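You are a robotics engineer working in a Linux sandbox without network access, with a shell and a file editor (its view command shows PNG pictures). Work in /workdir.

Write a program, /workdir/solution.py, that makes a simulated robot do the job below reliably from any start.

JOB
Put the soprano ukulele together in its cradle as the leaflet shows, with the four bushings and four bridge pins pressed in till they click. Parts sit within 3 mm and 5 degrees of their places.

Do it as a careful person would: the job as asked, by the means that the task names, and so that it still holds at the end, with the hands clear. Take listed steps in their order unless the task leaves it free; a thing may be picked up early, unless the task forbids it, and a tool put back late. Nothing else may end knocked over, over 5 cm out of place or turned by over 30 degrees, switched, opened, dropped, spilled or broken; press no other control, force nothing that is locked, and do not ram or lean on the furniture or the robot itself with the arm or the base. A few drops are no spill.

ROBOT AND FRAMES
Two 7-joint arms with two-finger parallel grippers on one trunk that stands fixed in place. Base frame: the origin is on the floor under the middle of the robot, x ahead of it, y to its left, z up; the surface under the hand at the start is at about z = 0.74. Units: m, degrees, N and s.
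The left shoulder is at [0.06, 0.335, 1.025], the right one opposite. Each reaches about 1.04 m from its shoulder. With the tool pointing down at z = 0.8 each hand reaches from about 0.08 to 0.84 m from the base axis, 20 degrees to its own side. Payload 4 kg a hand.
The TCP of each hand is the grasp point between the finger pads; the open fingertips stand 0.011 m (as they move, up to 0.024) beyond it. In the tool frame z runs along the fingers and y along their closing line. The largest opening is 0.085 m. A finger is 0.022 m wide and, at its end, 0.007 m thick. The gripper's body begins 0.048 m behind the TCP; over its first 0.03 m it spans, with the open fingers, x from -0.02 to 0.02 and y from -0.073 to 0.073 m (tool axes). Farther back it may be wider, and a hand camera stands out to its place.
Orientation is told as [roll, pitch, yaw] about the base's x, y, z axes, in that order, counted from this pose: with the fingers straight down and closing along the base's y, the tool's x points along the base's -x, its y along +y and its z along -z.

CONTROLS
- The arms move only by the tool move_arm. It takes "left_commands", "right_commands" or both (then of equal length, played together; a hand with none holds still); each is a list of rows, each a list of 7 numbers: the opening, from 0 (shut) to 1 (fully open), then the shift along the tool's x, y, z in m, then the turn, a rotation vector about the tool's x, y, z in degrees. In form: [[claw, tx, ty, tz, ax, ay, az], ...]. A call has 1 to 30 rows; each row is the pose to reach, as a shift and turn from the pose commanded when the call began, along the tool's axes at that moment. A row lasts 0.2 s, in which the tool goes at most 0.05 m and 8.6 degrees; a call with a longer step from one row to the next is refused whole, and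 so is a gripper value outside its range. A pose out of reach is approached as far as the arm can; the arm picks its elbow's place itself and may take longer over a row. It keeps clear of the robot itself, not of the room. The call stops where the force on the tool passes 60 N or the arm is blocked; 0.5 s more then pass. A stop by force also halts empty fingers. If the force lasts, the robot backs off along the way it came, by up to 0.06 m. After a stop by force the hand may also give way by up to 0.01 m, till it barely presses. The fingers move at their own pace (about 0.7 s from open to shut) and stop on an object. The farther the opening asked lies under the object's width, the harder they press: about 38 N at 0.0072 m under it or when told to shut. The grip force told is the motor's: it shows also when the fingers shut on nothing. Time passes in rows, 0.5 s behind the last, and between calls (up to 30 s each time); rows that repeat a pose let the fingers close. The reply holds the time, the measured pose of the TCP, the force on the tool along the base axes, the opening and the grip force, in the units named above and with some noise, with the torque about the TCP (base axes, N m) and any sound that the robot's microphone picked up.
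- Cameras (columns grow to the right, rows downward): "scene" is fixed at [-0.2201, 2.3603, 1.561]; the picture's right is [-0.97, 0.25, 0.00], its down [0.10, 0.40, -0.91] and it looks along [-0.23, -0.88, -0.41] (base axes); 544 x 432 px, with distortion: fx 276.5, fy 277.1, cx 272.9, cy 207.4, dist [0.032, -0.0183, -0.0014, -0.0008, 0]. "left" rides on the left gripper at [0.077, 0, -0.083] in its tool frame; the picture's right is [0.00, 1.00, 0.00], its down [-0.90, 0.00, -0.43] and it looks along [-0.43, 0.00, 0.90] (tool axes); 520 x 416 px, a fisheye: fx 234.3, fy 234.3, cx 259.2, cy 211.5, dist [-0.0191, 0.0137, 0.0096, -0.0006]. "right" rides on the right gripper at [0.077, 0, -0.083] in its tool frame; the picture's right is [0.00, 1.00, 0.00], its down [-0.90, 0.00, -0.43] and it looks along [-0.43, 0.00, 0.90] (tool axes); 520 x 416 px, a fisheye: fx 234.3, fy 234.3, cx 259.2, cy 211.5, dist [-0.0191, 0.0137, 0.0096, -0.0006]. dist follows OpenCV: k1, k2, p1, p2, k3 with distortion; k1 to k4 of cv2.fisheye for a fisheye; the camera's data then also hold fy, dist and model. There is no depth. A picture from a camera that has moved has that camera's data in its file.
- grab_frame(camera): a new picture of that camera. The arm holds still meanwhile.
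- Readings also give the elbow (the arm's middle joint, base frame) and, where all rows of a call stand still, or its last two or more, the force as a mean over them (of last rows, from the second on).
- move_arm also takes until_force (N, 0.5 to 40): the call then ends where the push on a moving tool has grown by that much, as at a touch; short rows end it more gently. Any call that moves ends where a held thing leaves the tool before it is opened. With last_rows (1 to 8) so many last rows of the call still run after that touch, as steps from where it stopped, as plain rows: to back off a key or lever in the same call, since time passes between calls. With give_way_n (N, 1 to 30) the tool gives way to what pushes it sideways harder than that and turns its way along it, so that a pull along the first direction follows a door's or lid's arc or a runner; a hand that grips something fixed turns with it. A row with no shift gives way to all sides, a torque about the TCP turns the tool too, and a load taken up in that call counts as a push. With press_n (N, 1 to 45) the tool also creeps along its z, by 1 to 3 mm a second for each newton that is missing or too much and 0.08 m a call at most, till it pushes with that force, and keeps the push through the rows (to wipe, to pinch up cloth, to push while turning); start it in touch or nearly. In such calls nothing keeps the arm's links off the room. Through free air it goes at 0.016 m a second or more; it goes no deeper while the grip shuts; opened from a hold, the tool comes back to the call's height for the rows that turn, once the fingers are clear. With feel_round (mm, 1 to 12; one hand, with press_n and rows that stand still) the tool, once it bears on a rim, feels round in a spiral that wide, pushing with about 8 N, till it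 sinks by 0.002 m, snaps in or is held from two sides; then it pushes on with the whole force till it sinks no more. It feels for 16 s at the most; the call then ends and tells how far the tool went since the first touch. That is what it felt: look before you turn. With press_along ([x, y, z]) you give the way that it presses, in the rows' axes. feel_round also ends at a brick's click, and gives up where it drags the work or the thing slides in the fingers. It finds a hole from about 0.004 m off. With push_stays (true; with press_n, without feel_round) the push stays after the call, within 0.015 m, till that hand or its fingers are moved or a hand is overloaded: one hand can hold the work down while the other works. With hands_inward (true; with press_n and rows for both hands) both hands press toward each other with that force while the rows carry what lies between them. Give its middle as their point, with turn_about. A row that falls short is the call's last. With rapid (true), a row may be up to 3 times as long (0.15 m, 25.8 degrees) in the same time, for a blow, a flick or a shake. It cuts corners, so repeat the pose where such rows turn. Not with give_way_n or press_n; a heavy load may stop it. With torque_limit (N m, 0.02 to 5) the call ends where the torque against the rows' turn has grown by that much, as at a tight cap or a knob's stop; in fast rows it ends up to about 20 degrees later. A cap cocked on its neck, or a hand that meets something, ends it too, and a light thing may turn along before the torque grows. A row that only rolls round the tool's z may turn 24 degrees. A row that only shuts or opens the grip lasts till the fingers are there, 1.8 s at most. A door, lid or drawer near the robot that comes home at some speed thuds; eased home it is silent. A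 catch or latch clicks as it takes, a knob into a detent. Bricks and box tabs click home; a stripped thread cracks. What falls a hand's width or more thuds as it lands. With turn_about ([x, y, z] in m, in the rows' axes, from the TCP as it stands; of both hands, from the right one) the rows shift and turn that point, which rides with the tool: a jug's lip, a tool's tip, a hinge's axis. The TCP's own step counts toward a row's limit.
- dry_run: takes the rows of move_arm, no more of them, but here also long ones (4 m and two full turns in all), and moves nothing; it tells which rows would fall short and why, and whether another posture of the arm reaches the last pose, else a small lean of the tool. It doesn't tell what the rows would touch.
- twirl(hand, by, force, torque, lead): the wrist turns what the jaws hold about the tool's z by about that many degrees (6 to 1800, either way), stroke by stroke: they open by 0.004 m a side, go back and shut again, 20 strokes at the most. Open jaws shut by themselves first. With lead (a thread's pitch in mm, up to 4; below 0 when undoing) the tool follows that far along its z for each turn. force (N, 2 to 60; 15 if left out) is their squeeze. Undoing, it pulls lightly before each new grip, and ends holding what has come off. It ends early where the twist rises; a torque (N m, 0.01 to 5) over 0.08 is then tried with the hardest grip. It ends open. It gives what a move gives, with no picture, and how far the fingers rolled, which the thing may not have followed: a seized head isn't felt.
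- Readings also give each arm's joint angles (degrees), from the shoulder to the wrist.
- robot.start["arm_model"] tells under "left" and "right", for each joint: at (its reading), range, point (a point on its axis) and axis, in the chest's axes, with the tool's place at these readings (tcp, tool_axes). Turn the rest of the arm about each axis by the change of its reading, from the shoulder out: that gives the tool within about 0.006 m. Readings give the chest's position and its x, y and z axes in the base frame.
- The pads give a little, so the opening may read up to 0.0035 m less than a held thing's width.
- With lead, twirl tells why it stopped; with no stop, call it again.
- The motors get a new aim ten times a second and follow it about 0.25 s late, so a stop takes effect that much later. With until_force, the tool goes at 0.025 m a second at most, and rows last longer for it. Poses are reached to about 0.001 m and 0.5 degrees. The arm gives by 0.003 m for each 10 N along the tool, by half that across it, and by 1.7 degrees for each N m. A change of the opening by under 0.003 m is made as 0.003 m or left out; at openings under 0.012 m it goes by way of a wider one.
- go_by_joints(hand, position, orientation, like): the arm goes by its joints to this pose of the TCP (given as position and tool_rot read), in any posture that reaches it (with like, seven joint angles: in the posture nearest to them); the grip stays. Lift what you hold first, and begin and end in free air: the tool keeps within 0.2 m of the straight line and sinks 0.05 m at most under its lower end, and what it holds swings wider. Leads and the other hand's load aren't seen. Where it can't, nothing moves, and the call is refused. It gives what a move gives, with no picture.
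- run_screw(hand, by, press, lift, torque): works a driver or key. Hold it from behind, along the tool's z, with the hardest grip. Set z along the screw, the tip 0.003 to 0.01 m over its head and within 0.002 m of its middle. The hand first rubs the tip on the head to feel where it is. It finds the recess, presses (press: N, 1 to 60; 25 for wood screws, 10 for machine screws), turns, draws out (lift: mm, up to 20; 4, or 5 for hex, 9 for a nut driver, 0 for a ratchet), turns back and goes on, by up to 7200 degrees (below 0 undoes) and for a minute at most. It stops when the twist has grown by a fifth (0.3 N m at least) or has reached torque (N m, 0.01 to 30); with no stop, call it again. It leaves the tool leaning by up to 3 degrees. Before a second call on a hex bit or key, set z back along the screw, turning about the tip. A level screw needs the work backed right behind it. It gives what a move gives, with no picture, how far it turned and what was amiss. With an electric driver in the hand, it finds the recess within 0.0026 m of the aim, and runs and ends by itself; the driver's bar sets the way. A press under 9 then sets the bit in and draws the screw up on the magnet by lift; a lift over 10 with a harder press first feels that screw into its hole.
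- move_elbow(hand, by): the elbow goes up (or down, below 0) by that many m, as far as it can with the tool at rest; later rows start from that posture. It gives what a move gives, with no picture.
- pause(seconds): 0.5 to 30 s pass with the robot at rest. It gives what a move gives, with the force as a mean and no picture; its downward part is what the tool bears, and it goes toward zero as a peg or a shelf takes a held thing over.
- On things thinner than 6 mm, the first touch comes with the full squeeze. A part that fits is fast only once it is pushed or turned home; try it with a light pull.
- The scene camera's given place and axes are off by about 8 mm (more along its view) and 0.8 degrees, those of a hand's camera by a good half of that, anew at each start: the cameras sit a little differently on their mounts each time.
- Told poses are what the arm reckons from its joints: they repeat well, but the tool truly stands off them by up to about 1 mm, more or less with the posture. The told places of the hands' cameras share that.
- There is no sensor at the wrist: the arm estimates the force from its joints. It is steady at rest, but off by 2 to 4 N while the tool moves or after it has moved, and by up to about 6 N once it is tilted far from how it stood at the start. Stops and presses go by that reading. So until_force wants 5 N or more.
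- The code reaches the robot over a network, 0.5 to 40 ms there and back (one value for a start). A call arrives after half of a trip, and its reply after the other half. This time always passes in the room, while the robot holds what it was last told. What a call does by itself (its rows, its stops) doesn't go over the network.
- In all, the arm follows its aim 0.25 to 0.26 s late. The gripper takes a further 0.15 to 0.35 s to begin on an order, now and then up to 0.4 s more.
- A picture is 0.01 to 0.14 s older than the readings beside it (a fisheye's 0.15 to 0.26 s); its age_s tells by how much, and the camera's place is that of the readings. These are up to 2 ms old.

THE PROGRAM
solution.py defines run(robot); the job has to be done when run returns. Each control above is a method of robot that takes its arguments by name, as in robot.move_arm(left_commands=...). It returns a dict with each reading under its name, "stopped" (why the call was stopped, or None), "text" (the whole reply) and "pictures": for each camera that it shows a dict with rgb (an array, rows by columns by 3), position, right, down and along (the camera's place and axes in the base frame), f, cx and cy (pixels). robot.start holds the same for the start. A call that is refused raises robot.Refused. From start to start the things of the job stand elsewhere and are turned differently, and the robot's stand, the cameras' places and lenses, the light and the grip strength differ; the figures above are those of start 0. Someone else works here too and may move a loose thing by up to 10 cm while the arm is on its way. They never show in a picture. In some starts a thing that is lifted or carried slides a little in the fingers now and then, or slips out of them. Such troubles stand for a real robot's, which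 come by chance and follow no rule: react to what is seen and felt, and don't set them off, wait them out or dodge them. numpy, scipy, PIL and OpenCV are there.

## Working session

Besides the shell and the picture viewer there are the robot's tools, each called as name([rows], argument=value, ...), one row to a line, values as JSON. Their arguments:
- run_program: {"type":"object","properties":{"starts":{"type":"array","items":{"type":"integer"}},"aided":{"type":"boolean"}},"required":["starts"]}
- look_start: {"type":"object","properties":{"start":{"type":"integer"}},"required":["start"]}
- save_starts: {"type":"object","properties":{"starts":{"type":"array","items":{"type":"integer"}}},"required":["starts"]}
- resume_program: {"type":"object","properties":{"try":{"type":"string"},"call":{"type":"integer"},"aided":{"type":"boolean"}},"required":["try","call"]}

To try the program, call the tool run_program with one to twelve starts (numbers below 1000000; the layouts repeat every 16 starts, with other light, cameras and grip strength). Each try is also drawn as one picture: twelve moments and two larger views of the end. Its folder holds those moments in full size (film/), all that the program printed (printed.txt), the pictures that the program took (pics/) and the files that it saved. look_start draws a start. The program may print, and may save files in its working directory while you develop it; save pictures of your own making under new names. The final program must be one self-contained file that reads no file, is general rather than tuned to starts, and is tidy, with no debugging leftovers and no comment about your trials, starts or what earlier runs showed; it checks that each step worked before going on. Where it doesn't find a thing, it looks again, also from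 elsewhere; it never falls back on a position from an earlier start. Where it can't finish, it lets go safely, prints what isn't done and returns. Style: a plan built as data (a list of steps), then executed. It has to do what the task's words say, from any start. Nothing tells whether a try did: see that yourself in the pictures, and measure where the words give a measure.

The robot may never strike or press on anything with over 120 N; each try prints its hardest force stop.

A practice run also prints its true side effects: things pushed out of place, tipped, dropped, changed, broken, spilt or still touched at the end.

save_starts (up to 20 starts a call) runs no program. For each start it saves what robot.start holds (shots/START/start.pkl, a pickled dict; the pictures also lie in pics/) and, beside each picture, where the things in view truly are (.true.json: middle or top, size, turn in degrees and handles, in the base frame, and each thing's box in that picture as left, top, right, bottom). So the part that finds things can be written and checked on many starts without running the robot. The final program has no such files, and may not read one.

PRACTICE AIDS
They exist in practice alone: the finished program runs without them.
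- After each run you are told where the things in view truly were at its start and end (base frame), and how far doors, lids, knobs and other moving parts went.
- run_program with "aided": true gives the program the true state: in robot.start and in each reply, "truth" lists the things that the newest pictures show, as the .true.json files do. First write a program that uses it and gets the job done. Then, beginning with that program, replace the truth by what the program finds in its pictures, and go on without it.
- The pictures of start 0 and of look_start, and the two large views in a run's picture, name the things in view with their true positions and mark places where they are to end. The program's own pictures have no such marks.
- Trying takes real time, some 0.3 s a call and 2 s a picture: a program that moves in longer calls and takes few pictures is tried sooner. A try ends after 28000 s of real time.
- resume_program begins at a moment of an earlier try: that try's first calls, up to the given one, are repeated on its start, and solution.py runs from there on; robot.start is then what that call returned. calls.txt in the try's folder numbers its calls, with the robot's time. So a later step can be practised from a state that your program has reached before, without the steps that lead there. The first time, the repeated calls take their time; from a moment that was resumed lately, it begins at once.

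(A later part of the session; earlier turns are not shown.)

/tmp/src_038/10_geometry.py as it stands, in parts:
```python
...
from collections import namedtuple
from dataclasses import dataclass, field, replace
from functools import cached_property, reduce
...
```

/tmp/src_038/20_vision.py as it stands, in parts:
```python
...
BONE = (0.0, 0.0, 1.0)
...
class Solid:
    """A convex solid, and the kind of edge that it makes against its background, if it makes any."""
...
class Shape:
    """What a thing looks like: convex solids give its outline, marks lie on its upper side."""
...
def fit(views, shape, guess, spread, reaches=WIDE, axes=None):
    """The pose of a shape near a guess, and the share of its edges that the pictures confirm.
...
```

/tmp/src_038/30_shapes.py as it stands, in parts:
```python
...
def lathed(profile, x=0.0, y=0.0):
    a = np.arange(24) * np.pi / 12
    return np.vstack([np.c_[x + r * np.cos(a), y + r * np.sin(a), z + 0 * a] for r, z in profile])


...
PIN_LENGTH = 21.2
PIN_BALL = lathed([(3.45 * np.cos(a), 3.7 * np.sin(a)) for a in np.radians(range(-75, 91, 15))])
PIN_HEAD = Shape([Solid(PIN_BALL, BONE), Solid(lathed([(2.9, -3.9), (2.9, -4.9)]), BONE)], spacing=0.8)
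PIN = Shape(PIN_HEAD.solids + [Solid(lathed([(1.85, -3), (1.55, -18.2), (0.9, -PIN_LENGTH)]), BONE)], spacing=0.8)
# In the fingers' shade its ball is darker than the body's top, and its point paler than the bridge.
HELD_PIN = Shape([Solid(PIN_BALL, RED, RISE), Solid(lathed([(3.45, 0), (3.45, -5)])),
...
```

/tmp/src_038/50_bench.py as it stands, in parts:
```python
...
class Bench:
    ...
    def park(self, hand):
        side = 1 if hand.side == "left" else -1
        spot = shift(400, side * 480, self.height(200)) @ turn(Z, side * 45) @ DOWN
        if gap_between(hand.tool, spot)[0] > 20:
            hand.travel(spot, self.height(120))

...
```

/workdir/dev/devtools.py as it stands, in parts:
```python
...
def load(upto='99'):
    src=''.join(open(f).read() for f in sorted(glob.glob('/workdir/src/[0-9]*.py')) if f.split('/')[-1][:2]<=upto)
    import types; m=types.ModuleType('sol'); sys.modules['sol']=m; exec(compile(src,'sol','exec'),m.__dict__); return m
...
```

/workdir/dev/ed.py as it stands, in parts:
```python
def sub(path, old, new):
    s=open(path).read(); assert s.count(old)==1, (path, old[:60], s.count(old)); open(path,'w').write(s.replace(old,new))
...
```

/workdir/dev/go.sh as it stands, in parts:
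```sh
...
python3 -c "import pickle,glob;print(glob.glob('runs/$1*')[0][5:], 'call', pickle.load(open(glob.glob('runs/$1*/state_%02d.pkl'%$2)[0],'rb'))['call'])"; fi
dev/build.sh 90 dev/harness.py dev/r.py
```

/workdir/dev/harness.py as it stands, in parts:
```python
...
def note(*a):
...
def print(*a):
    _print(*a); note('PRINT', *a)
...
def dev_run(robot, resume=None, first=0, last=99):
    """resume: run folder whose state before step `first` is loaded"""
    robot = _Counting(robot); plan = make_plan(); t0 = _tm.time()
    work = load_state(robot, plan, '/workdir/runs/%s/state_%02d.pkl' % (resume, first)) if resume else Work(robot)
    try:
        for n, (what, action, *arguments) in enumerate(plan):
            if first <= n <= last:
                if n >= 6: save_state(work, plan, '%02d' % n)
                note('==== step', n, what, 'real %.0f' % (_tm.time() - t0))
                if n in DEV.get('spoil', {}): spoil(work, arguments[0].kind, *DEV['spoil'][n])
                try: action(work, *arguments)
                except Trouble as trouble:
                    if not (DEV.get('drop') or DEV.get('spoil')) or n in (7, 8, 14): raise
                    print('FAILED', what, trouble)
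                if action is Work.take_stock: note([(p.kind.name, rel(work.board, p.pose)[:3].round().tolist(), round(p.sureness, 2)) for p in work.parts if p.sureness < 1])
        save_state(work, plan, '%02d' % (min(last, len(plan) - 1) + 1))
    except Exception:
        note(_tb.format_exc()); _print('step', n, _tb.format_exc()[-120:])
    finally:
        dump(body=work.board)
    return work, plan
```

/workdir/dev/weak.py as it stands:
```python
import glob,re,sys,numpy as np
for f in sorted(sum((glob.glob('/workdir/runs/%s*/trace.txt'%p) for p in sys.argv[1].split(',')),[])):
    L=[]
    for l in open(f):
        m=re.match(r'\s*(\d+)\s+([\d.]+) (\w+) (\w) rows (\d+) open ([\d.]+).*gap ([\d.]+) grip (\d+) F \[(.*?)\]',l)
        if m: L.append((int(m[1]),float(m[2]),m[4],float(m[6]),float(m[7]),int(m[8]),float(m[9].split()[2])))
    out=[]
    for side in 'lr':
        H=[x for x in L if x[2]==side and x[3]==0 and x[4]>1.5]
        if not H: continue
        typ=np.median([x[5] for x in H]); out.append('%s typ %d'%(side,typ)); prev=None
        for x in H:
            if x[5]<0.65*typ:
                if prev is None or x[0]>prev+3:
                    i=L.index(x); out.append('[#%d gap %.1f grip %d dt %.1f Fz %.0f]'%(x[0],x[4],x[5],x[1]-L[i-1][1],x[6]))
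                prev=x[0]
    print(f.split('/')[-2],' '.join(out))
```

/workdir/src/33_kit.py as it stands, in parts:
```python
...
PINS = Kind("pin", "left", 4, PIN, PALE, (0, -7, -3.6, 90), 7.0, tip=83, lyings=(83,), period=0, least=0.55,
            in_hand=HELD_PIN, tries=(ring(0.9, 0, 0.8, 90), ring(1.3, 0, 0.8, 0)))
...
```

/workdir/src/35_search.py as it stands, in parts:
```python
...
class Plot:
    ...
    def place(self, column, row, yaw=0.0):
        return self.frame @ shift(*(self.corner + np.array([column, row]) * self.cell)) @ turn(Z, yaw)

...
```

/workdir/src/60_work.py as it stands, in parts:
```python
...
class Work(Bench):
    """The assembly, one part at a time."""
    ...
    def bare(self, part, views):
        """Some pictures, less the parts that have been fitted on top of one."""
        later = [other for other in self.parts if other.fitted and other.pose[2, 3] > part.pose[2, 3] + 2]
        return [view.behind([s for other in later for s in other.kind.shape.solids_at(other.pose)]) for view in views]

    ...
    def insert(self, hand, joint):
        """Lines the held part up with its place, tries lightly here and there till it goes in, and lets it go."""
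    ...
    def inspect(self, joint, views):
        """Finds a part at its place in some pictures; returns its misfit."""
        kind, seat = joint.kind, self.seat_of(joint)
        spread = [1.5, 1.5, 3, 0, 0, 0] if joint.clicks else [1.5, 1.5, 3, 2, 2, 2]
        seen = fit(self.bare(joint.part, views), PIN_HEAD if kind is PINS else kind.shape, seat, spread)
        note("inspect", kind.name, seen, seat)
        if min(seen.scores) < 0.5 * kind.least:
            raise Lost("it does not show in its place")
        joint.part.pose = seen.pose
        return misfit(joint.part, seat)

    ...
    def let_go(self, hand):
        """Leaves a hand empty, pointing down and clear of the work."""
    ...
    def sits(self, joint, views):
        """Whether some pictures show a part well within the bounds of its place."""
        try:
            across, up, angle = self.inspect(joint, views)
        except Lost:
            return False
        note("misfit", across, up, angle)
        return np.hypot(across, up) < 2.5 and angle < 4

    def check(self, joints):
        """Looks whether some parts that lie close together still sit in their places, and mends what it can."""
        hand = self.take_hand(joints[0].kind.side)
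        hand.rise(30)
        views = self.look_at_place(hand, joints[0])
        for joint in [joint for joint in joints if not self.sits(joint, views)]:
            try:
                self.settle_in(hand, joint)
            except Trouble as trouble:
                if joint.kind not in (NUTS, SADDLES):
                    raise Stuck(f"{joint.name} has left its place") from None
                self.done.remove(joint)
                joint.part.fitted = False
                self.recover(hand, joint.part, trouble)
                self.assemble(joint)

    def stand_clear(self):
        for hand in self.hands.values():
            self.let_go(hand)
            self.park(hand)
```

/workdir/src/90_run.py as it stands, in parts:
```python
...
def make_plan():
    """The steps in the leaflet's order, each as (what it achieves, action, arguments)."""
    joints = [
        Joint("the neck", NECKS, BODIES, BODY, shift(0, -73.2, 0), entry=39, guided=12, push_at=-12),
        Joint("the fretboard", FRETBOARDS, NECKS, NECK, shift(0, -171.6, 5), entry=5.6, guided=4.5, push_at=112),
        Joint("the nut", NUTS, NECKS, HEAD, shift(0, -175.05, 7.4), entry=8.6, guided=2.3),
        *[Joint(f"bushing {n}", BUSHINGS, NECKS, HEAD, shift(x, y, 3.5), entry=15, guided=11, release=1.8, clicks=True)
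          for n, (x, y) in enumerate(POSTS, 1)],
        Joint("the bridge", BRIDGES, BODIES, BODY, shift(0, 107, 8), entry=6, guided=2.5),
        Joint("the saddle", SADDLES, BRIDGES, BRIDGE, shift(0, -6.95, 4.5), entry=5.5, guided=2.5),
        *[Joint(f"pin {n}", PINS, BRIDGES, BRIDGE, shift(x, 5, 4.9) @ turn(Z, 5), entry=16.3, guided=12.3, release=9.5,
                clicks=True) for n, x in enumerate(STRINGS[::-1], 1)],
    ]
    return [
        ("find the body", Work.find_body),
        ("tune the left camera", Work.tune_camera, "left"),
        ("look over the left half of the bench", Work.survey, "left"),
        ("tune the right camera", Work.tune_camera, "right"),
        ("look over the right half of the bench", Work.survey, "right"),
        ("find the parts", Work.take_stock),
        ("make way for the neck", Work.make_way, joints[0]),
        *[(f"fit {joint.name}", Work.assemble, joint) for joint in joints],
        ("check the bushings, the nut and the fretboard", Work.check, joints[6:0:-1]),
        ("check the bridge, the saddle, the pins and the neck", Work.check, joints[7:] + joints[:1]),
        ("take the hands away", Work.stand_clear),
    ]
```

```bash
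cd /workdir && python3 - <<'E'
import pickle
LOG,more=pickle.load(open('runs/036_start0/log.pkl','rb'))
for n in (60,80,81,98):
    print(n,[(t['name'],[round(c*1000) for c in t['centre']],t['yaw']) for t in LOG[n]['truth'] if 'pin' not in t['name']])
print(LOG[98]['truth'][0])
E
awk '/step 17/,/step 18/' runs/036_start0/notes.txt | cut -c1-120; ls runs/036_start0/film
```

```text
 567  722.8 ==== step 17 fit pin 2 real 474
 570  728.0 examine pin [ 0.04 -0.02 -0.02 -0.    0.15  0.02] [0.87] #76
 574  734.7 floor 0.94 [ 0.3 -1.5  9.1]
 576  737.8 grip 25.20 -1.21
 586  752.8 examine pin [ 0.04 -0.03 -0.01 -0.03  0.17  0.02] [0.68] #77
 590  759.6 floor 0.98 [-1.2 -2.1 10.3]
 592  762.3 grip 7.30 -0.81
 599  772.2 hold pin [ 0.52  0.07 -0.   -0.02 -3.98 -0.57] [0.59 0.54] #79
 604  776.9 hold pin [ 0.5   0.04 -0.   -0.03 -3.85 -0.7 ] [0.6  0.54 0.47] #80
 604  776.9 base bridge [ 0.03 -0.06  0.01  0.02 -0.02 -0.11] [0.78 0.78 0.86] #80
 608  781.3 poised [-0.12  0.17  0.25 -0.23  0.18 -0.16] 1049.90
 609  783.6 lowered 0 0 0 7.66 [ 2.2 -4.   4.2] [ 7.65  0.33 -0.59  0.18  0.01  0.03]
 618  794.4 base bridge [ 1.81  0.1  -0.17  0.    0.03 -0.44] [0.77 0.71] #82
 621  799.9 touch 6.53 0.00 [ 2.  -1.8  2.2]
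 622  804.5 pushed 26 5.53 0.00 [ 0.4 -2.6  3.8] 27.90 False
 624  811.4    > heard: snap
 624  811.4 pushed 33 -0.87 0.00 [-4.   1.  33.3] 28.40 True
 626  813.4 ==== step 18 fit pin 3 real 529
00_0s.png
01_41s.png
02_98s.png
03_127s.png
04_181s.png
05_252s.png
06_349s.png
07_482s.png
08_663s.png
09_777s.png
10_909s.png
11_1034s.pngTraceback (most recent call last):
  File "<stdin>", line 4, in <module>
KeyError: 'yaw'
```

```bash
cd /workdir && cat > dev/e.py <<'E'
import sys; sys.path.insert(0,'dev')
from ed import *
W='src/60_work.py'; R='src/90_run.py'
sub(W,'return np.hypot(across, up) < 2.5 and angle < 4','return np.hypot(across, up) < 3 and angle < 5')
sub(W,'"""Whether some pictures show a part well within the bounds of its place."""','"""Whether some pictures show a part within the bounds of its place."""')
sub(W,'''        spread = [1.5, 1.5, 3, 0, 0, 0] if joint.clicks else [1.5, 1.5, 3, 2, 2, 2]
        seen = fit(self.bare(joint.part, views), PIN_HEAD if kind is PINS else kind.shape, seat, spread)
''','''        seen = fit(self.bare(joint.part, views), kind.shape, seat, [1.5, 1.5, 3, 2, 2, 2])
''')
sub(W,'''    def stand_clear(self):
        for hand in self.hands.values():
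            self.let_go(hand)
            self.park(hand)''','''    def stand_clear(self):
        """Empties both hands and takes them away from the work."""
        for hand in self.hands.values() if self.board is not None else ():
            self.let_go(hand)
            self.park(hand)''')
sub(R,'''        ("check the bushings, the nut and the fretboard", Work.check, joints[6:0:-1]),
        ("check the bridge, the saddle, the pins and the neck", Work.check, joints[7:] + joints[:1]),
''','''        ("check the nut and the fretboard", Work.check, joints[2], joints[1]),
        ("check the bridge and the saddle", Work.check, joints[7], joints[8]),
''')
sub(W,'def check(self, joints):','def check(self, *joints):')
open(R,'a').write('''

def attempt(work, what, action, *arguments):
    """Carries out a step, once more if there is hope; tells whether it worked."""
    for _ in range(2):
        try:
            action(work, *arguments)
            return True
        except Exception as trouble:
            print(f"Could not {what}: {trouble}.")
            with suppress(Trouble):
                work.stand_clear()
            if isinstance(trouble, Stuck):
                break
    return False


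def run(robot):
    work, plan = Work(robot), make_plan()
    for number, step in enumerate(plan):
        if not attempt(work, *step):
            print("Not done:", "; ".join(what for what, *_ in plan[number:]))
            return
    print("The ukulele is put together.")
''')
sub('src/10_geometry.py','from dataclasses','from contextlib import suppress\nfrom dataclasses')
sub('src/30_shapes.py','''PIN_HEAD = Shape([Solid(PIN_BALL, BONE), Solid(lathed([(2.9, -3.9), (2.9, -4.9)]), BONE)], spacing=0.8)
PIN = Shape(PIN_HEAD.solids + [Solid(lathed([(1.85, -3), (1.55, -18.2), (0.9, -PIN_LENGTH)]), BONE)], spacing=0.8)
''','''PIN = Shape([Solid(PIN_BALL, BONE), Solid(lathed([(2.9, -3.9), (2.9, -4.9)]), BONE),
             Solid(lathed([(1.85, -3), (1.55, -18.2), (0.9, -PIN_LENGTH)]), BONE)], spacing=0.8)
''')
sub('dev/harness.py','''                try: action(work, *arguments)
                except Trouble as trouble:
                    if not (DEV.get('drop') or DEV.get('spoil')) or n in (7, 8, 14): raise
                    print('FAILED', what, trouble)
''','''                def traced(*a):
                    try: action(*a)
                    except Exception as e:
                        if not isinstance(e, Trouble): note(_tb.format_exc())
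                        raise
                if not attempt(work, what, traced, *arguments) and (not (DEV.get('drop') or DEV.get('spoil')) or n in (7, 8, 14)): break
''')
E
python3 dev/e.py && grep -n PIN_HEAD src/*; dev/go.sh
```

```text
1975 solution.py
```

run_program(starts=[1,2,3,4,6,7,10,11], aided=true)

```text
start 1: the program ran to its end; ended at 1533 s after 668 calls; force stops 0; side effects: none; picture: runs/039_start1/film.png
truly, at the start (base frame, m): ukulele neck middle [0.778, -0.226, 0.779], turned -90.0 degrees; fretboard middle [0.785, 0.07, 0.765], turned -90.0 degrees; bone nut middle [0.775, -0.415, 0.766], turned -90.0 degrees; bridge middle [0.77, 0.25, 0.765], turned -90.0 degrees; bone saddle middle [0.61, 0.21, 0.766], turned -90.0 degrees; bridge pin middle [0.504, 0.289, 0.743], turned 54.0 degrees; bridge pin middle [0.51, 0.244, 0.743], turned 180.0 degrees; bridge pin middle [0.612, 0.285, 0.756], turned 142.0 degrees; tuner bushing middle [0.58, -0.38, 0.764], turned -90.0 degrees; tuner bushing middle [0.61, -0.425, 0.764], turned -90.0 degrees; tuner bushing middle [0.64, -0.38, 0.764], turned -90.0 degrees; soprano ukulele body middle [0.633, 0.055, 0.784], turned -90.0 degrees; ukulele workboard middle [0.685, -0.08, 0.767], turned -90.0 degrees
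truly, at the end (base frame, m): ukulele neck middle [0.632, -0.19, 0.794], turned -90.0 degrees; fretboard middle [0.73, -0.008, 0.755], turned -96.0 degrees; bone nut middle [0.775, -0.415, 0.766], turned -90.0 degrees; bridge middle [0.77, 0.25, 0.765], turned -90.0 degrees; bone saddle middle [0.61, 0.21, 0.766], turned -90.0 degrees; bridge pin middle [0.504, 0.289, 0.743], turned 54.0 degrees; bridge pin middle [0.51, 0.244, 0.743], turned 180.0 degrees; bridge pin middle [0.613, 0.285, 0.756], turned 78.0 degrees; bridge pin middle [0.644, 0.288, 0.756], turned -15.0 degrees; tuner bushing middle [0.58, -0.38, 0.764], turned -90.0 degrees; tuner bushing middle [0.61, -0.425, 0.764], turned -90.0 degrees; tuner bushing middle [0.64, -0.38, 0.764], turned -90.0 degrees; tuner bushing middle [0.67, -0.425, 0.764], turned -90.0 degrees; yellow lead middle [0.415, 0.668, 0.743]; red lead middle [0.345, 0.667, 0.743]; blue lead middle [0.485, 0.667, 0.743]
The fretboard: it slipped out of the fingers.
The fretboard: there is no room for the fingers beside it.
The fretboard: there is no room for the fingers beside it.
The fretboard: there is no room for the fingers beside it.
The fretboard: there is no room for the fingers beside it.
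The fretboard: there is no room for the fingers beside it.
The fretboard: there is no room for the fingers beside it.
The fretboard: there is no room for the fingers beside it.
The fretboard: there is no room for the fingers beside it.
The fretboard: there is no room for the fingers beside it.
Could not fit the fretboard: it went wrong every time.
The fretboard: there is no room for the fingers beside it.
The fretboard: there is no room for the fingers beside it.
The fretboard: there is no room for the fingers beside it.
The fretboard: there is no room for the fingers beside it.
The fretboard: there is no room for the fingers beside it.
The fretboard: there is no room for the fingers beside it.
The fretboard: there is no room for the fingers beside it.
The fretboard: there is no room for the fingers beside it.
The fretboard: there is no room for the fingers beside it.
The fretboard: there is no room for the fingers beside it.
Could not fit the fretboard: it went wrong every time.

start 2: the program ran to its end; ended at 1485 s after 989 calls; force stops 0; side effects: none; picture: runs/039_start2/film.png
truly, at the start (base frame, m): ukulele neck middle [0.705, -0.191, 0.77], turned -1.0 degrees; fretboard middle [0.785, 0.121, 0.765], turned -90.0 degrees; bone nut middle [0.775, -0.365, 0.766], turned -90.0 degrees; bridge middle [0.77, 0.3, 0.765], turned -90.0 degrees; bone saddle middle [0.61, 0.26, 0.766], turned -90.0 degrees; bridge pin middle [0.512, 0.256, 0.743], turned -19.0 degrees; soprano ukulele body middle [0.633, 0.105, 0.784], turned -90.0 degrees
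truly, at the end (base frame, m): ukulele neck middle [0.634, -0.139, 0.794], turned -90.0 degrees; fretboard middle [0.634, -0.077, 0.81], turned -90.0 degrees; bone nut middle [0.635, -0.186, 0.81], turned -90.0 degrees; bridge middle [0.634, 0.17, 0.812], turned -90.0 degrees; bone saddle middle [0.634, 0.163, 0.816], turned -90.0 degrees; bridge pin middle [0.653, 0.174, 0.813], turned 136.0 degrees; bridge pin middle [0.64, 0.175, 0.813], turned 111.0 degrees; bridge pin middle [0.614, 0.175, 0.812], turned 46.0 degrees; bridge pin middle [0.627, 0.175, 0.812], turned -75.0 degrees; tuner bushing middle [0.651, -0.218, 0.808], turned -90.0 degrees; tuner bushing middle [0.619, -0.219, 0.808], turned -89.0 degrees; tuner bushing middle [0.651, -0.253, 0.808], turned -90.0 degrees; tuner bushing middle [0.619, -0.254, 0.808], turned -89.0 degrees; yellow plug middle [0.395, 0.613, 0.747], turned 119.0 degrees; yellow plug middle [0.435, 0.613, 0.747], turned 168.0 degrees; red plug middle [0.365, 0.613, 0.747], turned 171.0 degrees
The pin: it is not in its place.
The pin: there is no room for the fingers beside it.
The pin: there is no room for the fingers beside it.
The pin: there is no room for the fingers beside it.
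The pin: the fingers closed on nothing.
The pin: it does not go in.
The pin: it is not in its place.
The pin: there is no room for the fingers beside it.

start 3: the program ran to its end; ended at 1213 s after 805 calls; force stops 0; side effects: none; picture: runs/039_start3/film.png
truly, at the start (base frame, m): ukulele neck middle [0.728, -0.175, 0.779], turned -90.0 degrees; fretboard middle [0.735, 0.121, 0.765], turned -90.0 degrees; bone nut middle [0.725, -0.365, 0.766], turned -90.0 degrees; bridge middle [0.72, 0.3, 0.765], turned -90.0 degrees; bone saddle middle [0.56, 0.26, 0.766], turned -90.0 degrees; tuner bushing middle [0.53, -0.33, 0.764], turned -90.0 degrees; tuner bushing middle [0.56, -0.375, 0.764], turned -90.0 degrees; soprano ukulele body middle [0.583, 0.105, 0.784], turned -90.0 degrees
truly, at the end (base frame, m): ukulele neck middle [0.583, -0.147, 0.794], turned -90.0 degrees; fretboard middle [0.583, -0.085, 0.81], turned -90.0 degrees; bone nut middle [0.583, -0.194, 0.81], turned -90.0 degrees; bridge middle [0.587, 0.162, 0.812], turned -92.0 degrees; bone saddle middle [0.587, 0.155, 0.816], turned -92.0 degrees; bridge pin middle [0.581, 0.167, 0.812], turned -104.0 degrees; bridge pin middle [0.594, 0.167, 0.812], turned 90.0 degrees; bridge pin middle [0.607, 0.166, 0.812], turned 73.0 degrees; bridge pin middle [0.568, 0.168, 0.812], turned -158.0 degrees; tuner bushing middle [0.599, -0.226, 0.808], turned -89.0 degrees; tuner bushing middle [0.567, -0.226, 0.808], turned -90.0 degrees; tuner bushing middle [0.599, -0.261, 0.808], turned -90.0 degrees; tuner bushing middle [0.567, -0.261, 0.808], turned -89.0 degrees; blue plug middle [0.415, 0.613, 0.747], turned 31.0 degrees; yellow plug middle [0.385, 0.613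, 0.747], turned 168.0 degrees; blue plug middle [0.455, 0.613, 0.747], turned 170.0 degrees
The pin: it is not in its place.
The pin: it is not in its place.
Could not check the bridge and the saddle: the bridge has left its place.

start 4: the program ran to its end; ended at 941 s after 652 calls; force stops 0; side effects: none; picture: runs/039_start4/film.png
truly, at the start (base frame, m): ukulele neck middle [0.728, -0.176, 0.779], turned -90.0 degrees; fretboard middle [0.735, 0.12, 0.765], turned -90.0 degrees; bone nut middle [0.725, -0.365, 0.766], turned -90.0 degrees; bridge middle [0.72, 0.3, 0.765], turned -90.0 degrees; bone saddle middle [0.56, 0.26, 0.766], turned -90.0 degrees; bridge pin middle [0.475, 0.353, 0.743], turned 153.0 degrees; bridge pin middle [0.467, 0.324, 0.743], turned -135.0 degrees; bridge pin middle [0.524, 0.397, 0.743], turned -168.0 degrees; tuner bushing middle [0.53, -0.33, 0.764], turned -90.0 degrees; tuner bushing middle [0.56, -0.375, 0.764], turned -90.0 degrees; tuner bushing middle [0.59, -0.33, 0.764], turned -90.0 degrees; tuner bushing middle [0.62, -0.375, 0.764], turned -90.0 degrees; soprano ukulele body middle [0.583, 0.105, 0.784], turned -90.0 degrees; ukulele workboard middle [0.635, -0.03, 0.767], turned -90.0 degrees
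truly, at the end (base frame, m): ukulele neck middle [0.584, -0.139, 0.794], turned -90.0 degrees; fretboard middle [0.584, -0.077, 0.81], turned -90.0 degrees; bone nut middle [0.585, -0.186, 0.81], turned -90.0 degrees; bridge middle [0.583, 0.17, 0.812], turned -90.0 degrees; bone saddle middle [0.583, 0.163, 0.816], turned -90.0 degrees; bridge pin middle [0.577, 0.175, 0.812], turned 112.0 degrees; bridge pin middle [0.564, 0.175, 0.812], turned 77.0 degrees; bridge pin middle [0.603, 0.175, 0.812], turned 123.0 degrees; bridge pin middle [0.59, 0.175, 0.812], turned -166.0 degrees; tuner bushing middle [0.6, -0.219, 0.808], turned -90.0 degrees; tuner bushing middle [0.568, -0.219, 0.808], turned -90.0 degrees; tuner bushing middle [0.6, -0.254, 0.808], turned -90.0 degrees; tuner bushing middle [0.568, -0.254, 0.808], turned -89.0 degrees; blue plug middle [0.415, 0.613, 0.747], turned 31.0 degrees; yellow plug middle [0.385, 0.613, 0.747], turned 168.0 degrees; blue plug middle [0.455, 0.613, 0.747], turned 170.0 degrees
The saddle: it slipped out of the fingers.

start 6: the program ran to its end; ended at 1354 s after 942 calls; force stops 0; side effects: pressed on bench with the arm or base; picture: runs/039_start6/film.png
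truly, at the start (base frame, m): ukulele neck middle [0.728, -0.225, 0.779], turned -90.0 degrees; fretboard middle [0.735, 0.071, 0.765], turned -90.0 degrees; bone nut middle [0.725, -0.415, 0.766], turned -90.0 degrees; bridge middle [0.72, 0.25, 0.765], turned -90.0 degrees; bone saddle middle [0.56, 0.21, 0.766], turned -90.0 degrees; bridge pin middle [0.463, 0.205, 0.743], turned 139.0 degrees; bridge pin middle [0.444, 0.234, 0.743], turned -148.0 degrees; tuner bushing middle [0.53, -0.38, 0.764], turned -90.0 degrees; tuner bushing middle [0.56, -0.425, 0.764], turned -90.0 degrees; tuner bushing middle [0.59, -0.38, 0.764], turned -90.0 degrees; tuner bushing middle [0.62, -0.425, 0.764], turned -90.0 degrees; soprano ukulele body middle [0.583, 0.055, 0.784], turned -90.0 degrees; ukulele workboard middle [0.635, -0.08, 0.767], turned -90.0 degrees
truly, at the end (base frame, m): ukulele neck middle [0.583, -0.191, 0.794], turned -90.0 degrees; fretboard middle [0.582, -0.128, 0.81], turned -90.0 degrees; bone nut middle [0.584, -0.237, 0.81], turned -89.0 degrees; bridge middle [0.585, 0.119, 0.812], turned -91.0 degrees; bone saddle middle [0.585, 0.112, 0.816], turned -91.0 degrees; bridge pin middle [0.592, 0.124, 0.812], turned 82.0 degrees; bridge pin middle [0.579, 0.124, 0.812], turned 173.0 degrees; bridge pin middle [0.566, 0.124, 0.812], turned -130.0 degrees; bridge pin middle [0.605, 0.123, 0.812], turned 83.0 degrees; tuner bushing middle [0.6, -0.27, 0.808], turned -89.0 degrees; tuner bushing middle [0.568, -0.27, 0.808], turned -90.0 degrees; tuner bushing middle [0.6, -0.305, 0.808], turned -90.0 degrees; tuner bushing middle [0.568, -0.305, 0.808], turned -89.0 degrees; blue plug middle [0.415, 0.563, 0.747], turned 31.0 degrees; yellow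 plug middle [0.385, 0.563, 0.747], turned 168.0 degrees; blue plug middle [0.455, 0.563, 0.747], turned 170.0 degrees
The pin: it is not in its place.
The pin: it is not in its place.
The pin: it is not in its place.
The pin: it does not go in.

start 7: the program ran to its end; ended at 1609 s after 978 calls; force stops 0; side effects: none; picture: runs/039_start7/film.png
truly, at the start (base frame, m): ukulele neck middle [0.695, -0.096, 0.77], turned -173.0 degrees; fretboard middle [0.785, 0.17, 0.765], turned -90.0 degrees; bone nut middle [0.775, -0.315, 0.766], turned -90.0 degrees; bridge middle [0.77, 0.35, 0.765], turned -90.0 degrees; bone saddle middle [0.61, 0.31, 0.766], turned -90.0 degrees; bridge pin middle [0.492, 0.274, 0.743], turned 135.0 degrees; tuner bushing middle [0.58, -0.28, 0.764], turned -90.0 degrees; tuner bushing middle [0.61, -0.325, 0.764], turned -90.0 degrees; tuner bushing middle [0.64, -0.28, 0.764], turned -90.0 degrees; tuner bushing middle [0.67, -0.325, 0.764], turned -90.0 degrees; soprano ukulele body middle [0.633, 0.155, 0.784], turned -90.0 degrees; ukulele workboard middle [0.685, 0.02, 0.767], turned -90.0 degrees
truly, at the end (base frame, m): ukulele neck middle [0.634, -0.091, 0.794], turned -90.0 degrees; fretboard middle [0.634, -0.029, 0.81], turned -90.0 degrees; bone nut middle [0.635, -0.138, 0.81], turned -90.0 degrees; bridge middle [0.633, 0.218, 0.812], turned -90.0 degrees; bone saddle middle [0.634, 0.211, 0.816], turned -90.0 degrees; bridge pin middle [0.661, 0.443, 0.743], turned 83.0 degrees; bridge pin middle [0.461, 0.194, 0.743], turned -88.0 degrees; bridge pin middle [0.613, 0.463, 0.743], turned 173.0 degrees; bridge pin middle [0.653, 0.223, 0.812], turned 79.0 degrees; tuner bushing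 middle [0.65, -0.171, 0.808], turned -91.0 degrees; tuner bushing middle [0.618, -0.171, 0.808], turned -88.0 degrees; tuner bushing middle [0.65, -0.206, 0.808], turned -90.0 degrees; tuner bushing middle [0.618, -0.206, 0.808], turned -89.0 degrees; blue plug middle [0.465, 0.663, 0.747], turned 31.0 degrees; blue plug middle [0.505, 0.663, 0.747], turned 170.0 degrees; green plug middle [0.535, 0.663, 0.747], turned 130.0 degrees
The pin: there is no room for the fingers beside it.
The nut: it slipped out of the fingers.
The pin: something is in the way of the fingers.
The pin: something is in the way of the fingers.
The pin: something is in the way of the fingers.
The pin: it is not where it was seen.
The pin: something is in the way of the fingers.
The pin: something is in the way of the fingers.
The pin: something is in the way of the fingers.
The pin: something is in the way of the fingers.
The pin: something is in the way of the fingers.
The pin: something is in the way of the fingers.
The pin: something is in the way of the fingers.
Could not fit pin 2: it went wrong every time.
The pin: something is in the way of the fingers.
The pin: something is in the way of the fingers.
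The pin: something is in the way of the fingers.
The pin: something is in the way of the fingers.
The pin: something is in the way of the fingers.
The pin: something is in the way of the fingers.
The pin: something is in the way of the fingers.
The pin: something is in the way of the fingers.
The pin: something is in the way of the fingers.
The pin: something is in the way of the fingers.
Could not fit pin 2: it went wrong every time.

start 10: the program ran to its end; ended at 1576 s after 1133 calls; force stops 0; side effects: none; picture: runs/039_start10/film.png
truly, at the start (base frame, m): ukulele neck middle [0.654, -0.119, 0.77], turned 6.0 degrees; fretboard middle [0.735, 0.121, 0.765], turned -90.0 degrees; bone nut middle [0.725, -0.365, 0.766], turned -90.0 degrees; bridge middle [0.72, 0.3, 0.765], turned -90.0 degrees; bone saddle middle [0.56, 0.26, 0.766], turned -90.0 degrees; bridge pin middle [0.455, 0.23, 0.743], turned -95.0 degrees; bridge pin middle [0.572, 0.336, 0.756], turned 164.0 degrees; tuner bushing middle [0.53, -0.33, 0.764], turned -90.0 degrees; tuner bushing middle [0.56, -0.375, 0.764], turned -90.0 degrees; soprano ukulele body middle [0.583, 0.105, 0.784], turned -90.0 degrees; ukulele workboard middle [0.635, -0.03, 0.767], turned -90.0 degrees
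truly, at the end (base frame, m): ukulele neck middle [0.584, -0.147, 0.794], turned -90.0 degrees; fretboard middle [0.584, -0.085, 0.81], turned -90.0 degrees; bone nut middle [0.584, -0.194, 0.81], turned -90.0 degrees; bridge middle [0.583, 0.161, 0.812], turned -90.0 degrees; bone saddle middle [0.583, 0.154, 0.816], turned -90.0 degrees; bridge pin middle [0.603, 0.166, 0.812], turned 86.0 degrees; bridge pin middle [0.577, 0.166, 0.812], turned 10.0 degrees; bridge pin middle [0.564, 0.166, 0.812], turned -100.0 degrees; bridge pin middle [0.59, 0.166, 0.812], turned 77.0 degrees; tuner bushing middle [0.6, -0.227, 0.808], turned -91.0 degrees; tuner bushing middle [0.568, -0.227, 0.808], turned -90.0 degrees; tuner bushing middle [0.6, -0.262, 0.808], turned -90.0 degrees; tuner bushing middle [0.568, -0.262, 0.808], turned -90.0 degrees; yellow plug middle [0.385, 0.613, 0.747], turned 168.0 degrees; blue plug middle [0.415, 0.613, 0.747], turned 31.0 degrees; yellow plug middle [0.345, 0.613, 0.747], turned 119.0 degrees
The nut: it does not go in.
The nut: it does not go in.
The pin: it is not in its place.
The pin: it is not in its place.
The pin: it is not where it was seen.

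start 11: the program ran to its end; ended at 1006 s after 695 calls; force stops 0; side effects: none; picture: runs/039_start11/film.png
truly, at the start (base frame, m): ukulele neck middle [0.728, -0.175, 0.779], turned -90.0 degrees; fretboard middle [0.735, 0.121, 0.765], turned -90.0 degrees; bone nut middle [0.725, -0.365, 0.766], turned -90.0 degrees; bridge middle [0.72, 0.3, 0.765], turned -90.0 degrees; bone saddle middle [0.56, 0.26, 0.766], turned -90.0 degrees; tuner bushing middle [0.53, -0.33, 0.764], turned -90.0 degrees; tuner bushing middle [0.56, -0.375, 0.764], turned -90.0 degrees; tuner bushing middle [0.59, -0.33, 0.764], turned -90.0 degrees; tuner bushing middle [0.62, -0.375, 0.764], turned -90.0 degrees; soprano ukulele body middle [0.583, 0.105, 0.784], turned -90.0 degrees; ukulele workboard middle [0.635, -0.03, 0.767], turned -90.0 degrees
truly, at the end (base frame, m): ukulele neck middle [0.584, -0.139, 0.794], turned -90.0 degrees; fretboard middle [0.583, -0.077, 0.81], turned -90.0 degrees; bone nut middle [0.585, -0.186, 0.81], turned -89.0 degrees; bridge middle [0.585, 0.17, 0.812], turned -91.0 degrees; bone saddle middle [0.585, 0.163, 0.816], turned -91.0 degrees; bridge pin middle [0.591, 0.175, 0.812], turned 144.0 degrees; bridge pin middle [0.604, 0.174, 0.812], turned 88.0 degrees; bridge pin middle [0.578, 0.175, 0.812], turned 85.0 degrees; bridge pin middle [0.565, 0.175, 0.812], turned -78.0 degrees; tuner bushing middle [0.6, -0.219, 0.808], turned -90.0 degrees; tuner bushing middle [0.568, -0.219, 0.808], turned -89.0 degrees; tuner bushing middle [0.6, -0.254, 0.808], turned -89.0 degrees; tuner bushing middle [0.568, -0.254, 0.808], turned -90.0 degrees; blue plug middle [0.415, 0.613, 0.747], turned 31.0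 degrees; yellow plug middle [0.385, 0.613, 0.747], turned 168.0 degrees; blue plug middle [0.455, 0.613, 0.747], turned 170.0 degrees
The pin: it slipped out of the fingers.
```

```bash
cd /workdir && cat > dev/pinlog.sh <<'E'
for f in runs/$1*/notes.txt; do echo -n "$(basename $(dirname $f)) "; awk '/==== step 16/,/==== step 20/' $f | grep -E "step|lowered|again|touch|pushed|PRINT|hold pin|base bridge" | sed 's/\[ */[ /g' | awk '{ if ($3=="lowered") printf("L%.1f ", $7); else if ($3=="again") printf("A%.1f ", $4); else if ($3=="touch") printf("T%.1f ", $4); else if ($3=="PRINT") printf("!%s_%s ", $(NF-1), $NF); else if ($3=="====") printf("| "); else if ($3=="hold") {s=$6; h=1} else if ($3=="base") { if (h) printf("s%.1f ", s); else printf("b%.1f ", $6); h=0 } else printf("P%s%s ", $4, ($NF=="True"?"!":"")); } END {print ""}' | cut -c1-${2:-600}; done
E
bash dev/pinlog.sh 039; python3 dev/weak.py 039
```

```text
039_start1 
039_start10 | s0.2 L10.9 b0.1 T-3.9 !its_place. s0.7 L11.4 b0.5 T6.1 P26 P33! | s0.4 L11.0 b0.3 T12.0 P26 P33 P40 b-1.1 T-3.7 !its_place. s0.1 s0.1 L10.8 A10.4 b0.2 T11.3 P26! | s1.0 L17.1 L11.7 b0.1 T10.3 P26! | !was_seen. s0.9 s1.0 L16.7 L11.8 A9.0 b0.5 T5.0 P26! | 
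039_start11 | s0.8 L11.8 A11.7 b-0.6 T12.0 P26 P33! | !the_fingers. s-0.7 L10.5 A8.0 b1.0 T6.9 P26! | s-0.6 L10.5 A7.6 b0.1 T7.2 P26! | s-0.8 L9.0 b-0.6 T6.8 P26! | 
039_start2 | s-0.1 L10.3 b-0.1 T-3.1 !its_place. s-0.9 L10.0 b-0.4 T10.4 P26! | s-0.0 L10.4 A7.5 b0.6 T5.2 P26! | !beside_it. !beside_it. !beside_it. !on_nothing. s-1.1 L14.1 A14.0 L14.0 A13.8 L14.1 A14.1 L14.1 A13.9 L14.3 A14.1 L14.1 A14.1 L14.2 A14.0 s-1.1 L13.7 A13.7 L14.1 A13.9 L14.0 A13.9 L13.9 A13.9 L13.8 A13.5 L14.1 A14.0 L14.0 A14.0 !go_in. s-0.0 L11.4 A9.5 b0.7 T10.6 P26! | s0.4 L11.1 b-0.0 T12.1 P26 P33 P40 b-0.4 T-3.8 !its_place. !beside_it. s-0.8 L16.0 L10.1 A6.6 b0.6 T4.7 P26! | 
039_start3 | s-0.5 L10.8 A10.1 b-0.6 T11.1 P26 P33 P40 b-0.1 T6.9 P26 P33 P40 b1.1 T-3.6 !its_place. s-0.2 L10.3 A7.5 b-0.2 T5.3 P26! | s-0.3 L10.6 b-0.5 T6.4 P26 P33 P40! | s-0.4 L10.6 A7.4 b1.0 T6.1 P26! | s0.1 s0.1 L10.6 b-1.1 T10.8 P26 P33 P40 b1.2 T-3.5 !its_place. s0.0 L11.5 A7.7 b-0.3 T4.2 P26! | 
039_start4 | s0.3 L10.8 b0.3 T6.4 P26! | s-0.3 L11.5 A8.2 b0.4 T6.4 P26 P33! | s-0.3 L11.1 A7.6 b0.4 T4.9 P26! | s0.3 L10.7 A7.6 b0.8 T5.9 P26! | 
039_start6 | s0.1 L10.8 A7.8 b0.4 T5.7 P26! | s-0.3 L15.5 L15.5 L15.7 L15.6 L11.1 A9.6 b0.5 T12.4 P26 P33 P40 b-0.8 T-4.7 !its_place. s0.4 L15.8 L15.7 L15.8 L15.8 L11.0 b0.7 T-3.4 !its_place. s0.3 L16.2 L16.2 L10.7 A7.8 b1.6 T6.1 P26 P33! | s0.9 L11.9 A11.5 b0.1 T-3.5 !its_place. s-0.8 L10.8 A7.5 b1.3 T6.8 P26! | s-1.0 s-1.0 s-1.0 L15.4 L15.2 L15.2 L15.3 L15.2 L15.4 L15.2 s-1.1 L43.0 L44.3 L45.0 L46.1 L45.0 L47.1 L48.3 !go_in. s-0.1 L8.4 b0.7 T6.5 P26! | 
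039_start7 | !the_fingers. s0.3 L11.0 A7.5 b0.5 T6.7 P26! | !the_fingers. !the_fingers. !was_seen. !the_fingers. !the_fingers. !the_fingers. !the_fingers. !the_fingers. !the_fingers. !the_fingers. !every_time. !the_fingers. !the_fingers. !the_fingers. !the_fingers. !the_fingers. !the_fingers. !the_fingers. !the_fingers. !the_fingers. !the_fingers. !every_time. 
039_start1 l typ 31 r typ 31
039_start10 l typ 38 r typ 36
039_start11 l typ 35 r typ 36
039_start2 l typ 35 r typ 36
039_start3 l typ 42 r typ 43
039_start4 l typ 44 r typ 43
039_start6 l typ 39 r typ 40
039_start7 l typ 34 [#137 gap 5.3 grip 2 dt 1.1 Fz 0] r typ 34
```

```bash
cd /workdir && awk '/step 19/,/step 20/' runs/039_start6/notes.txt | cut -c1-170 | head -64
```

```text
 755 1062.9 ==== step 19 fit pin 4 real 745
 772 1097.5 examine pin [-0.   -0.01 -0.    0.01 -0.02 -0.  ] [0.81] #121
 772 1097.5 BELIEF pin [ 10. 127.   3.] yaw -161 sure 0.60 truth ((10, 128, 6), (104, 110)) #121
 776 1104.6 floor -0.57 [-1.1  0.8  5.8]
 778 1107.0 grip 7.10 -0.00
 785 1121.3 hold pin [ -0.88   0.27  -0.03  -0.1  -20.49  -2.4 ] [0.47 0.43] #123
 786 1122.9    > the left forearm leant on something, up to 24 N stops so far: 1 stopped in row 4 (left hand): the arm was blocked; the commanded pose is now the measured
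 787 1124.2    > the left forearm leant on something, up to 56 N hardest press of base, trunk or arm so far: 56 N stops so far: 1
 788 1125.0    > the left forearm leant on something, up to 68 N hardest press of base, trunk or arm so far: 65 N stops so far: 2 stopped in row 2 (left hand): the arm wa
 789 1125.0 hold pin [ -1.01   0.53   0.02  -0.32 -12.94  -4.57] [0.32 0.49 0.32] #124
 789 1125.0 base bridge [-1.06 -0.29 -1.62  0.01 -0.   -0.2 ] [0.72 0.71 0.06] #124
 790 1126.9    > the left forearm leant on something, up to 17 N hardest press of base, trunk or arm so far: 65 N stops so far: 2
 791 1127.8    > hardest press of base, trunk or arm so far: 65 N stops so far: 2
 792 1128.7    > hardest press of base, trunk or arm so far: 65 N stops so far: 2
 793 1129.6    > hardest press of base, trunk or arm so far: 65 N stops so far: 2
 794 1129.6 hold pin [ -1.04   0.35  -0.04  -0.05 -22.43  -1.12] [0.49 0.44 0.33] #125
 794 1129.6 base bridge [ 0.02  0.25 -1.63  0.01 -0.   -0.24] [0.75 0.72 0.88] #125
 795 1131.0    > the left forearm leant on something, up to 91 N hardest press of base, trunk or arm so far: 65 N stops so far: 3 stopped in row 3 (left hand): the arm wa
 796 1131.0 hold pin [ -1.     0.52   0.02  -0.36 -12.6   -4.85] [0.34 0.49 0.29] #126
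 796 1131.0 base bridge [ 0.   -0.11 -1.6   0.01  0.01 -0.  ] [0.77 0.72 0.25] #126
 797 1133.1    > the left forearm leant on something, up to 11 N hardest press of base, trunk or arm so far: 65 N stops so far: 3
 798 1134.0    > hardest press of base, trunk or arm so far: 65 N stops so far: 3
 799 1134.9    > hardest press of base, trunk or arm so far: 65 N stops so far: 3
 800 1135.8    > hardest press of base, trunk or arm so far: 65 N stops so far: 3
 800 1135.8 poised [-0.26 -0.07  0.01 -0.04  0.34  0.19] 1026.90
 801 1137.7    > hardest press of base, trunk or arm so far: 65 N stops so far: 3
 801 1137.7 lowered 0 0.80 0 15.45 [1.6 3.9 0.2] [15.29 -1.91  1.28 -0.02  0.47 -0.14]
 802 1138.4    > hardest press of base, trunk or arm so far: 65 N stops so far: 3
 803 1139.5    > hardest press of base, trunk or arm so far: 65 N stops so far: 3
 804 1140.4    > hardest press of base, trunk or arm so far: 65 N stops so far: 3
 805 1141.3    > hardest press of base, trunk or arm so far: 65 N stops so far: 3
 806 1142.2    > hardest press of base, trunk or arm so far: 65 N stops so far: 3
 806 1142.2 poised [-0.04 -0.16 -0.27  0.14 -0.11  0.09] 1030.00
 807 1143.9    > hardest press of base, trunk or arm so far: 65 N stops so far: 3
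 807 1143.9 lowered 0.00 1.70 0 15.25 [ 1.   3.9 -0.2] [15.06 -1.61  1.84  0.14 -0.1   0.08]
 808 1144.8    > hardest press of base, trunk or arm so far: 65 N stops so far: 3
 809 1145.9    > hardest press of base, trunk or arm so far: 65 N stops so far: 3
 810 1146.8    > hardest press of base, trunk or arm so far: 65 N stops so far: 3
 811 1147.8    > hardest press of base, trunk or arm so far: 65 N stops so far: 3
 812 1148.7    > hardest press of base, trunk or arm so far: 65 N stops so far: 3
 812 1148.7 poised [ 0.35  1.12 -0.11  0.07  0.24 -0.17] 1027.20
 813 1150.4    > hardest press of base, trunk or arm so far: 65 N stops so far: 3
 813 1150.4 lowered -0.00 -0.10 0 15.15 [ 0.7  3.  -0.3] [14.99 -1.31  1.71 -0.04 -0.15 -0.17]
 814 1151.3    > hardest press of base, trunk or arm so far: 65 N stops so far: 3
 815 1152.5    > hardest press of base, trunk or arm so far: 65 N stops so far: 3
 816 1153.4    > hardest press of base, trunk or arm so far: 65 N stops so far: 3
 817 1154.3    > hardest press of base, trunk or arm so far: 65 N stops so far: 3
 818 1155.2    > hardest press of base, trunk or arm so far: 65 N stops so far: 3
 818 1155.2 poised [-0.04 -0.47  0.46 -0.04 -0.15 -0.17] 1029.00
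 819 1156.9    > hardest press of base, trunk or arm so far: 65 N stops so far: 3
 819 1156.9 lowered -0.78 1.25 0 15.35 [0.8 2.8 0. ] [15.24 -1.63  0.96 -0.04  0.07 -0.12]
 820 1157.6    > hardest press of base, trunk or arm so far: 65 N stops so far: 3
 821 1158.8    > hardest press of base, trunk or arm so far: 65 N stops so far: 3
 822 1159.7    > hardest press of base, trunk or arm so far: 65 N stops so far: 3
 823 1160.6    > hardest press of base, trunk or arm so far: 65 N stops so far: 3
 824 1161.5    > hardest press of base, trunk or arm so far: 65 N stops so far: 3
 824 1161.5 poised [ 1.41 -0.31  0.28  0.14 -0.02  0.28] 1028.10
 825 1163.3    > hardest press of base, trunk or arm so far: 65 N stops so far: 3
 825 1163.3 lowered 0.78 0.35 0 15.15 [0.6 3.  0.8] [14.97 -1.87  1.44 -0.23  0.15 -0.21]
 826 1164.2    > hardest press of base, trunk or arm so far: 65 N stops so far: 3
 827 1165.4    > hardest press of base, trunk or arm so far: 65 N stops so far: 3
 828 1166.3    > hardest press of base, trunk or arm so far: 65 N stops so far: 3
 829 1167.2    > hardest press of base, trunk or arm so far: 65 N stops so far: 3
 830 1168.1    > hardest press of base, trunk or arm so far: 65 N stops so far: 3
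```

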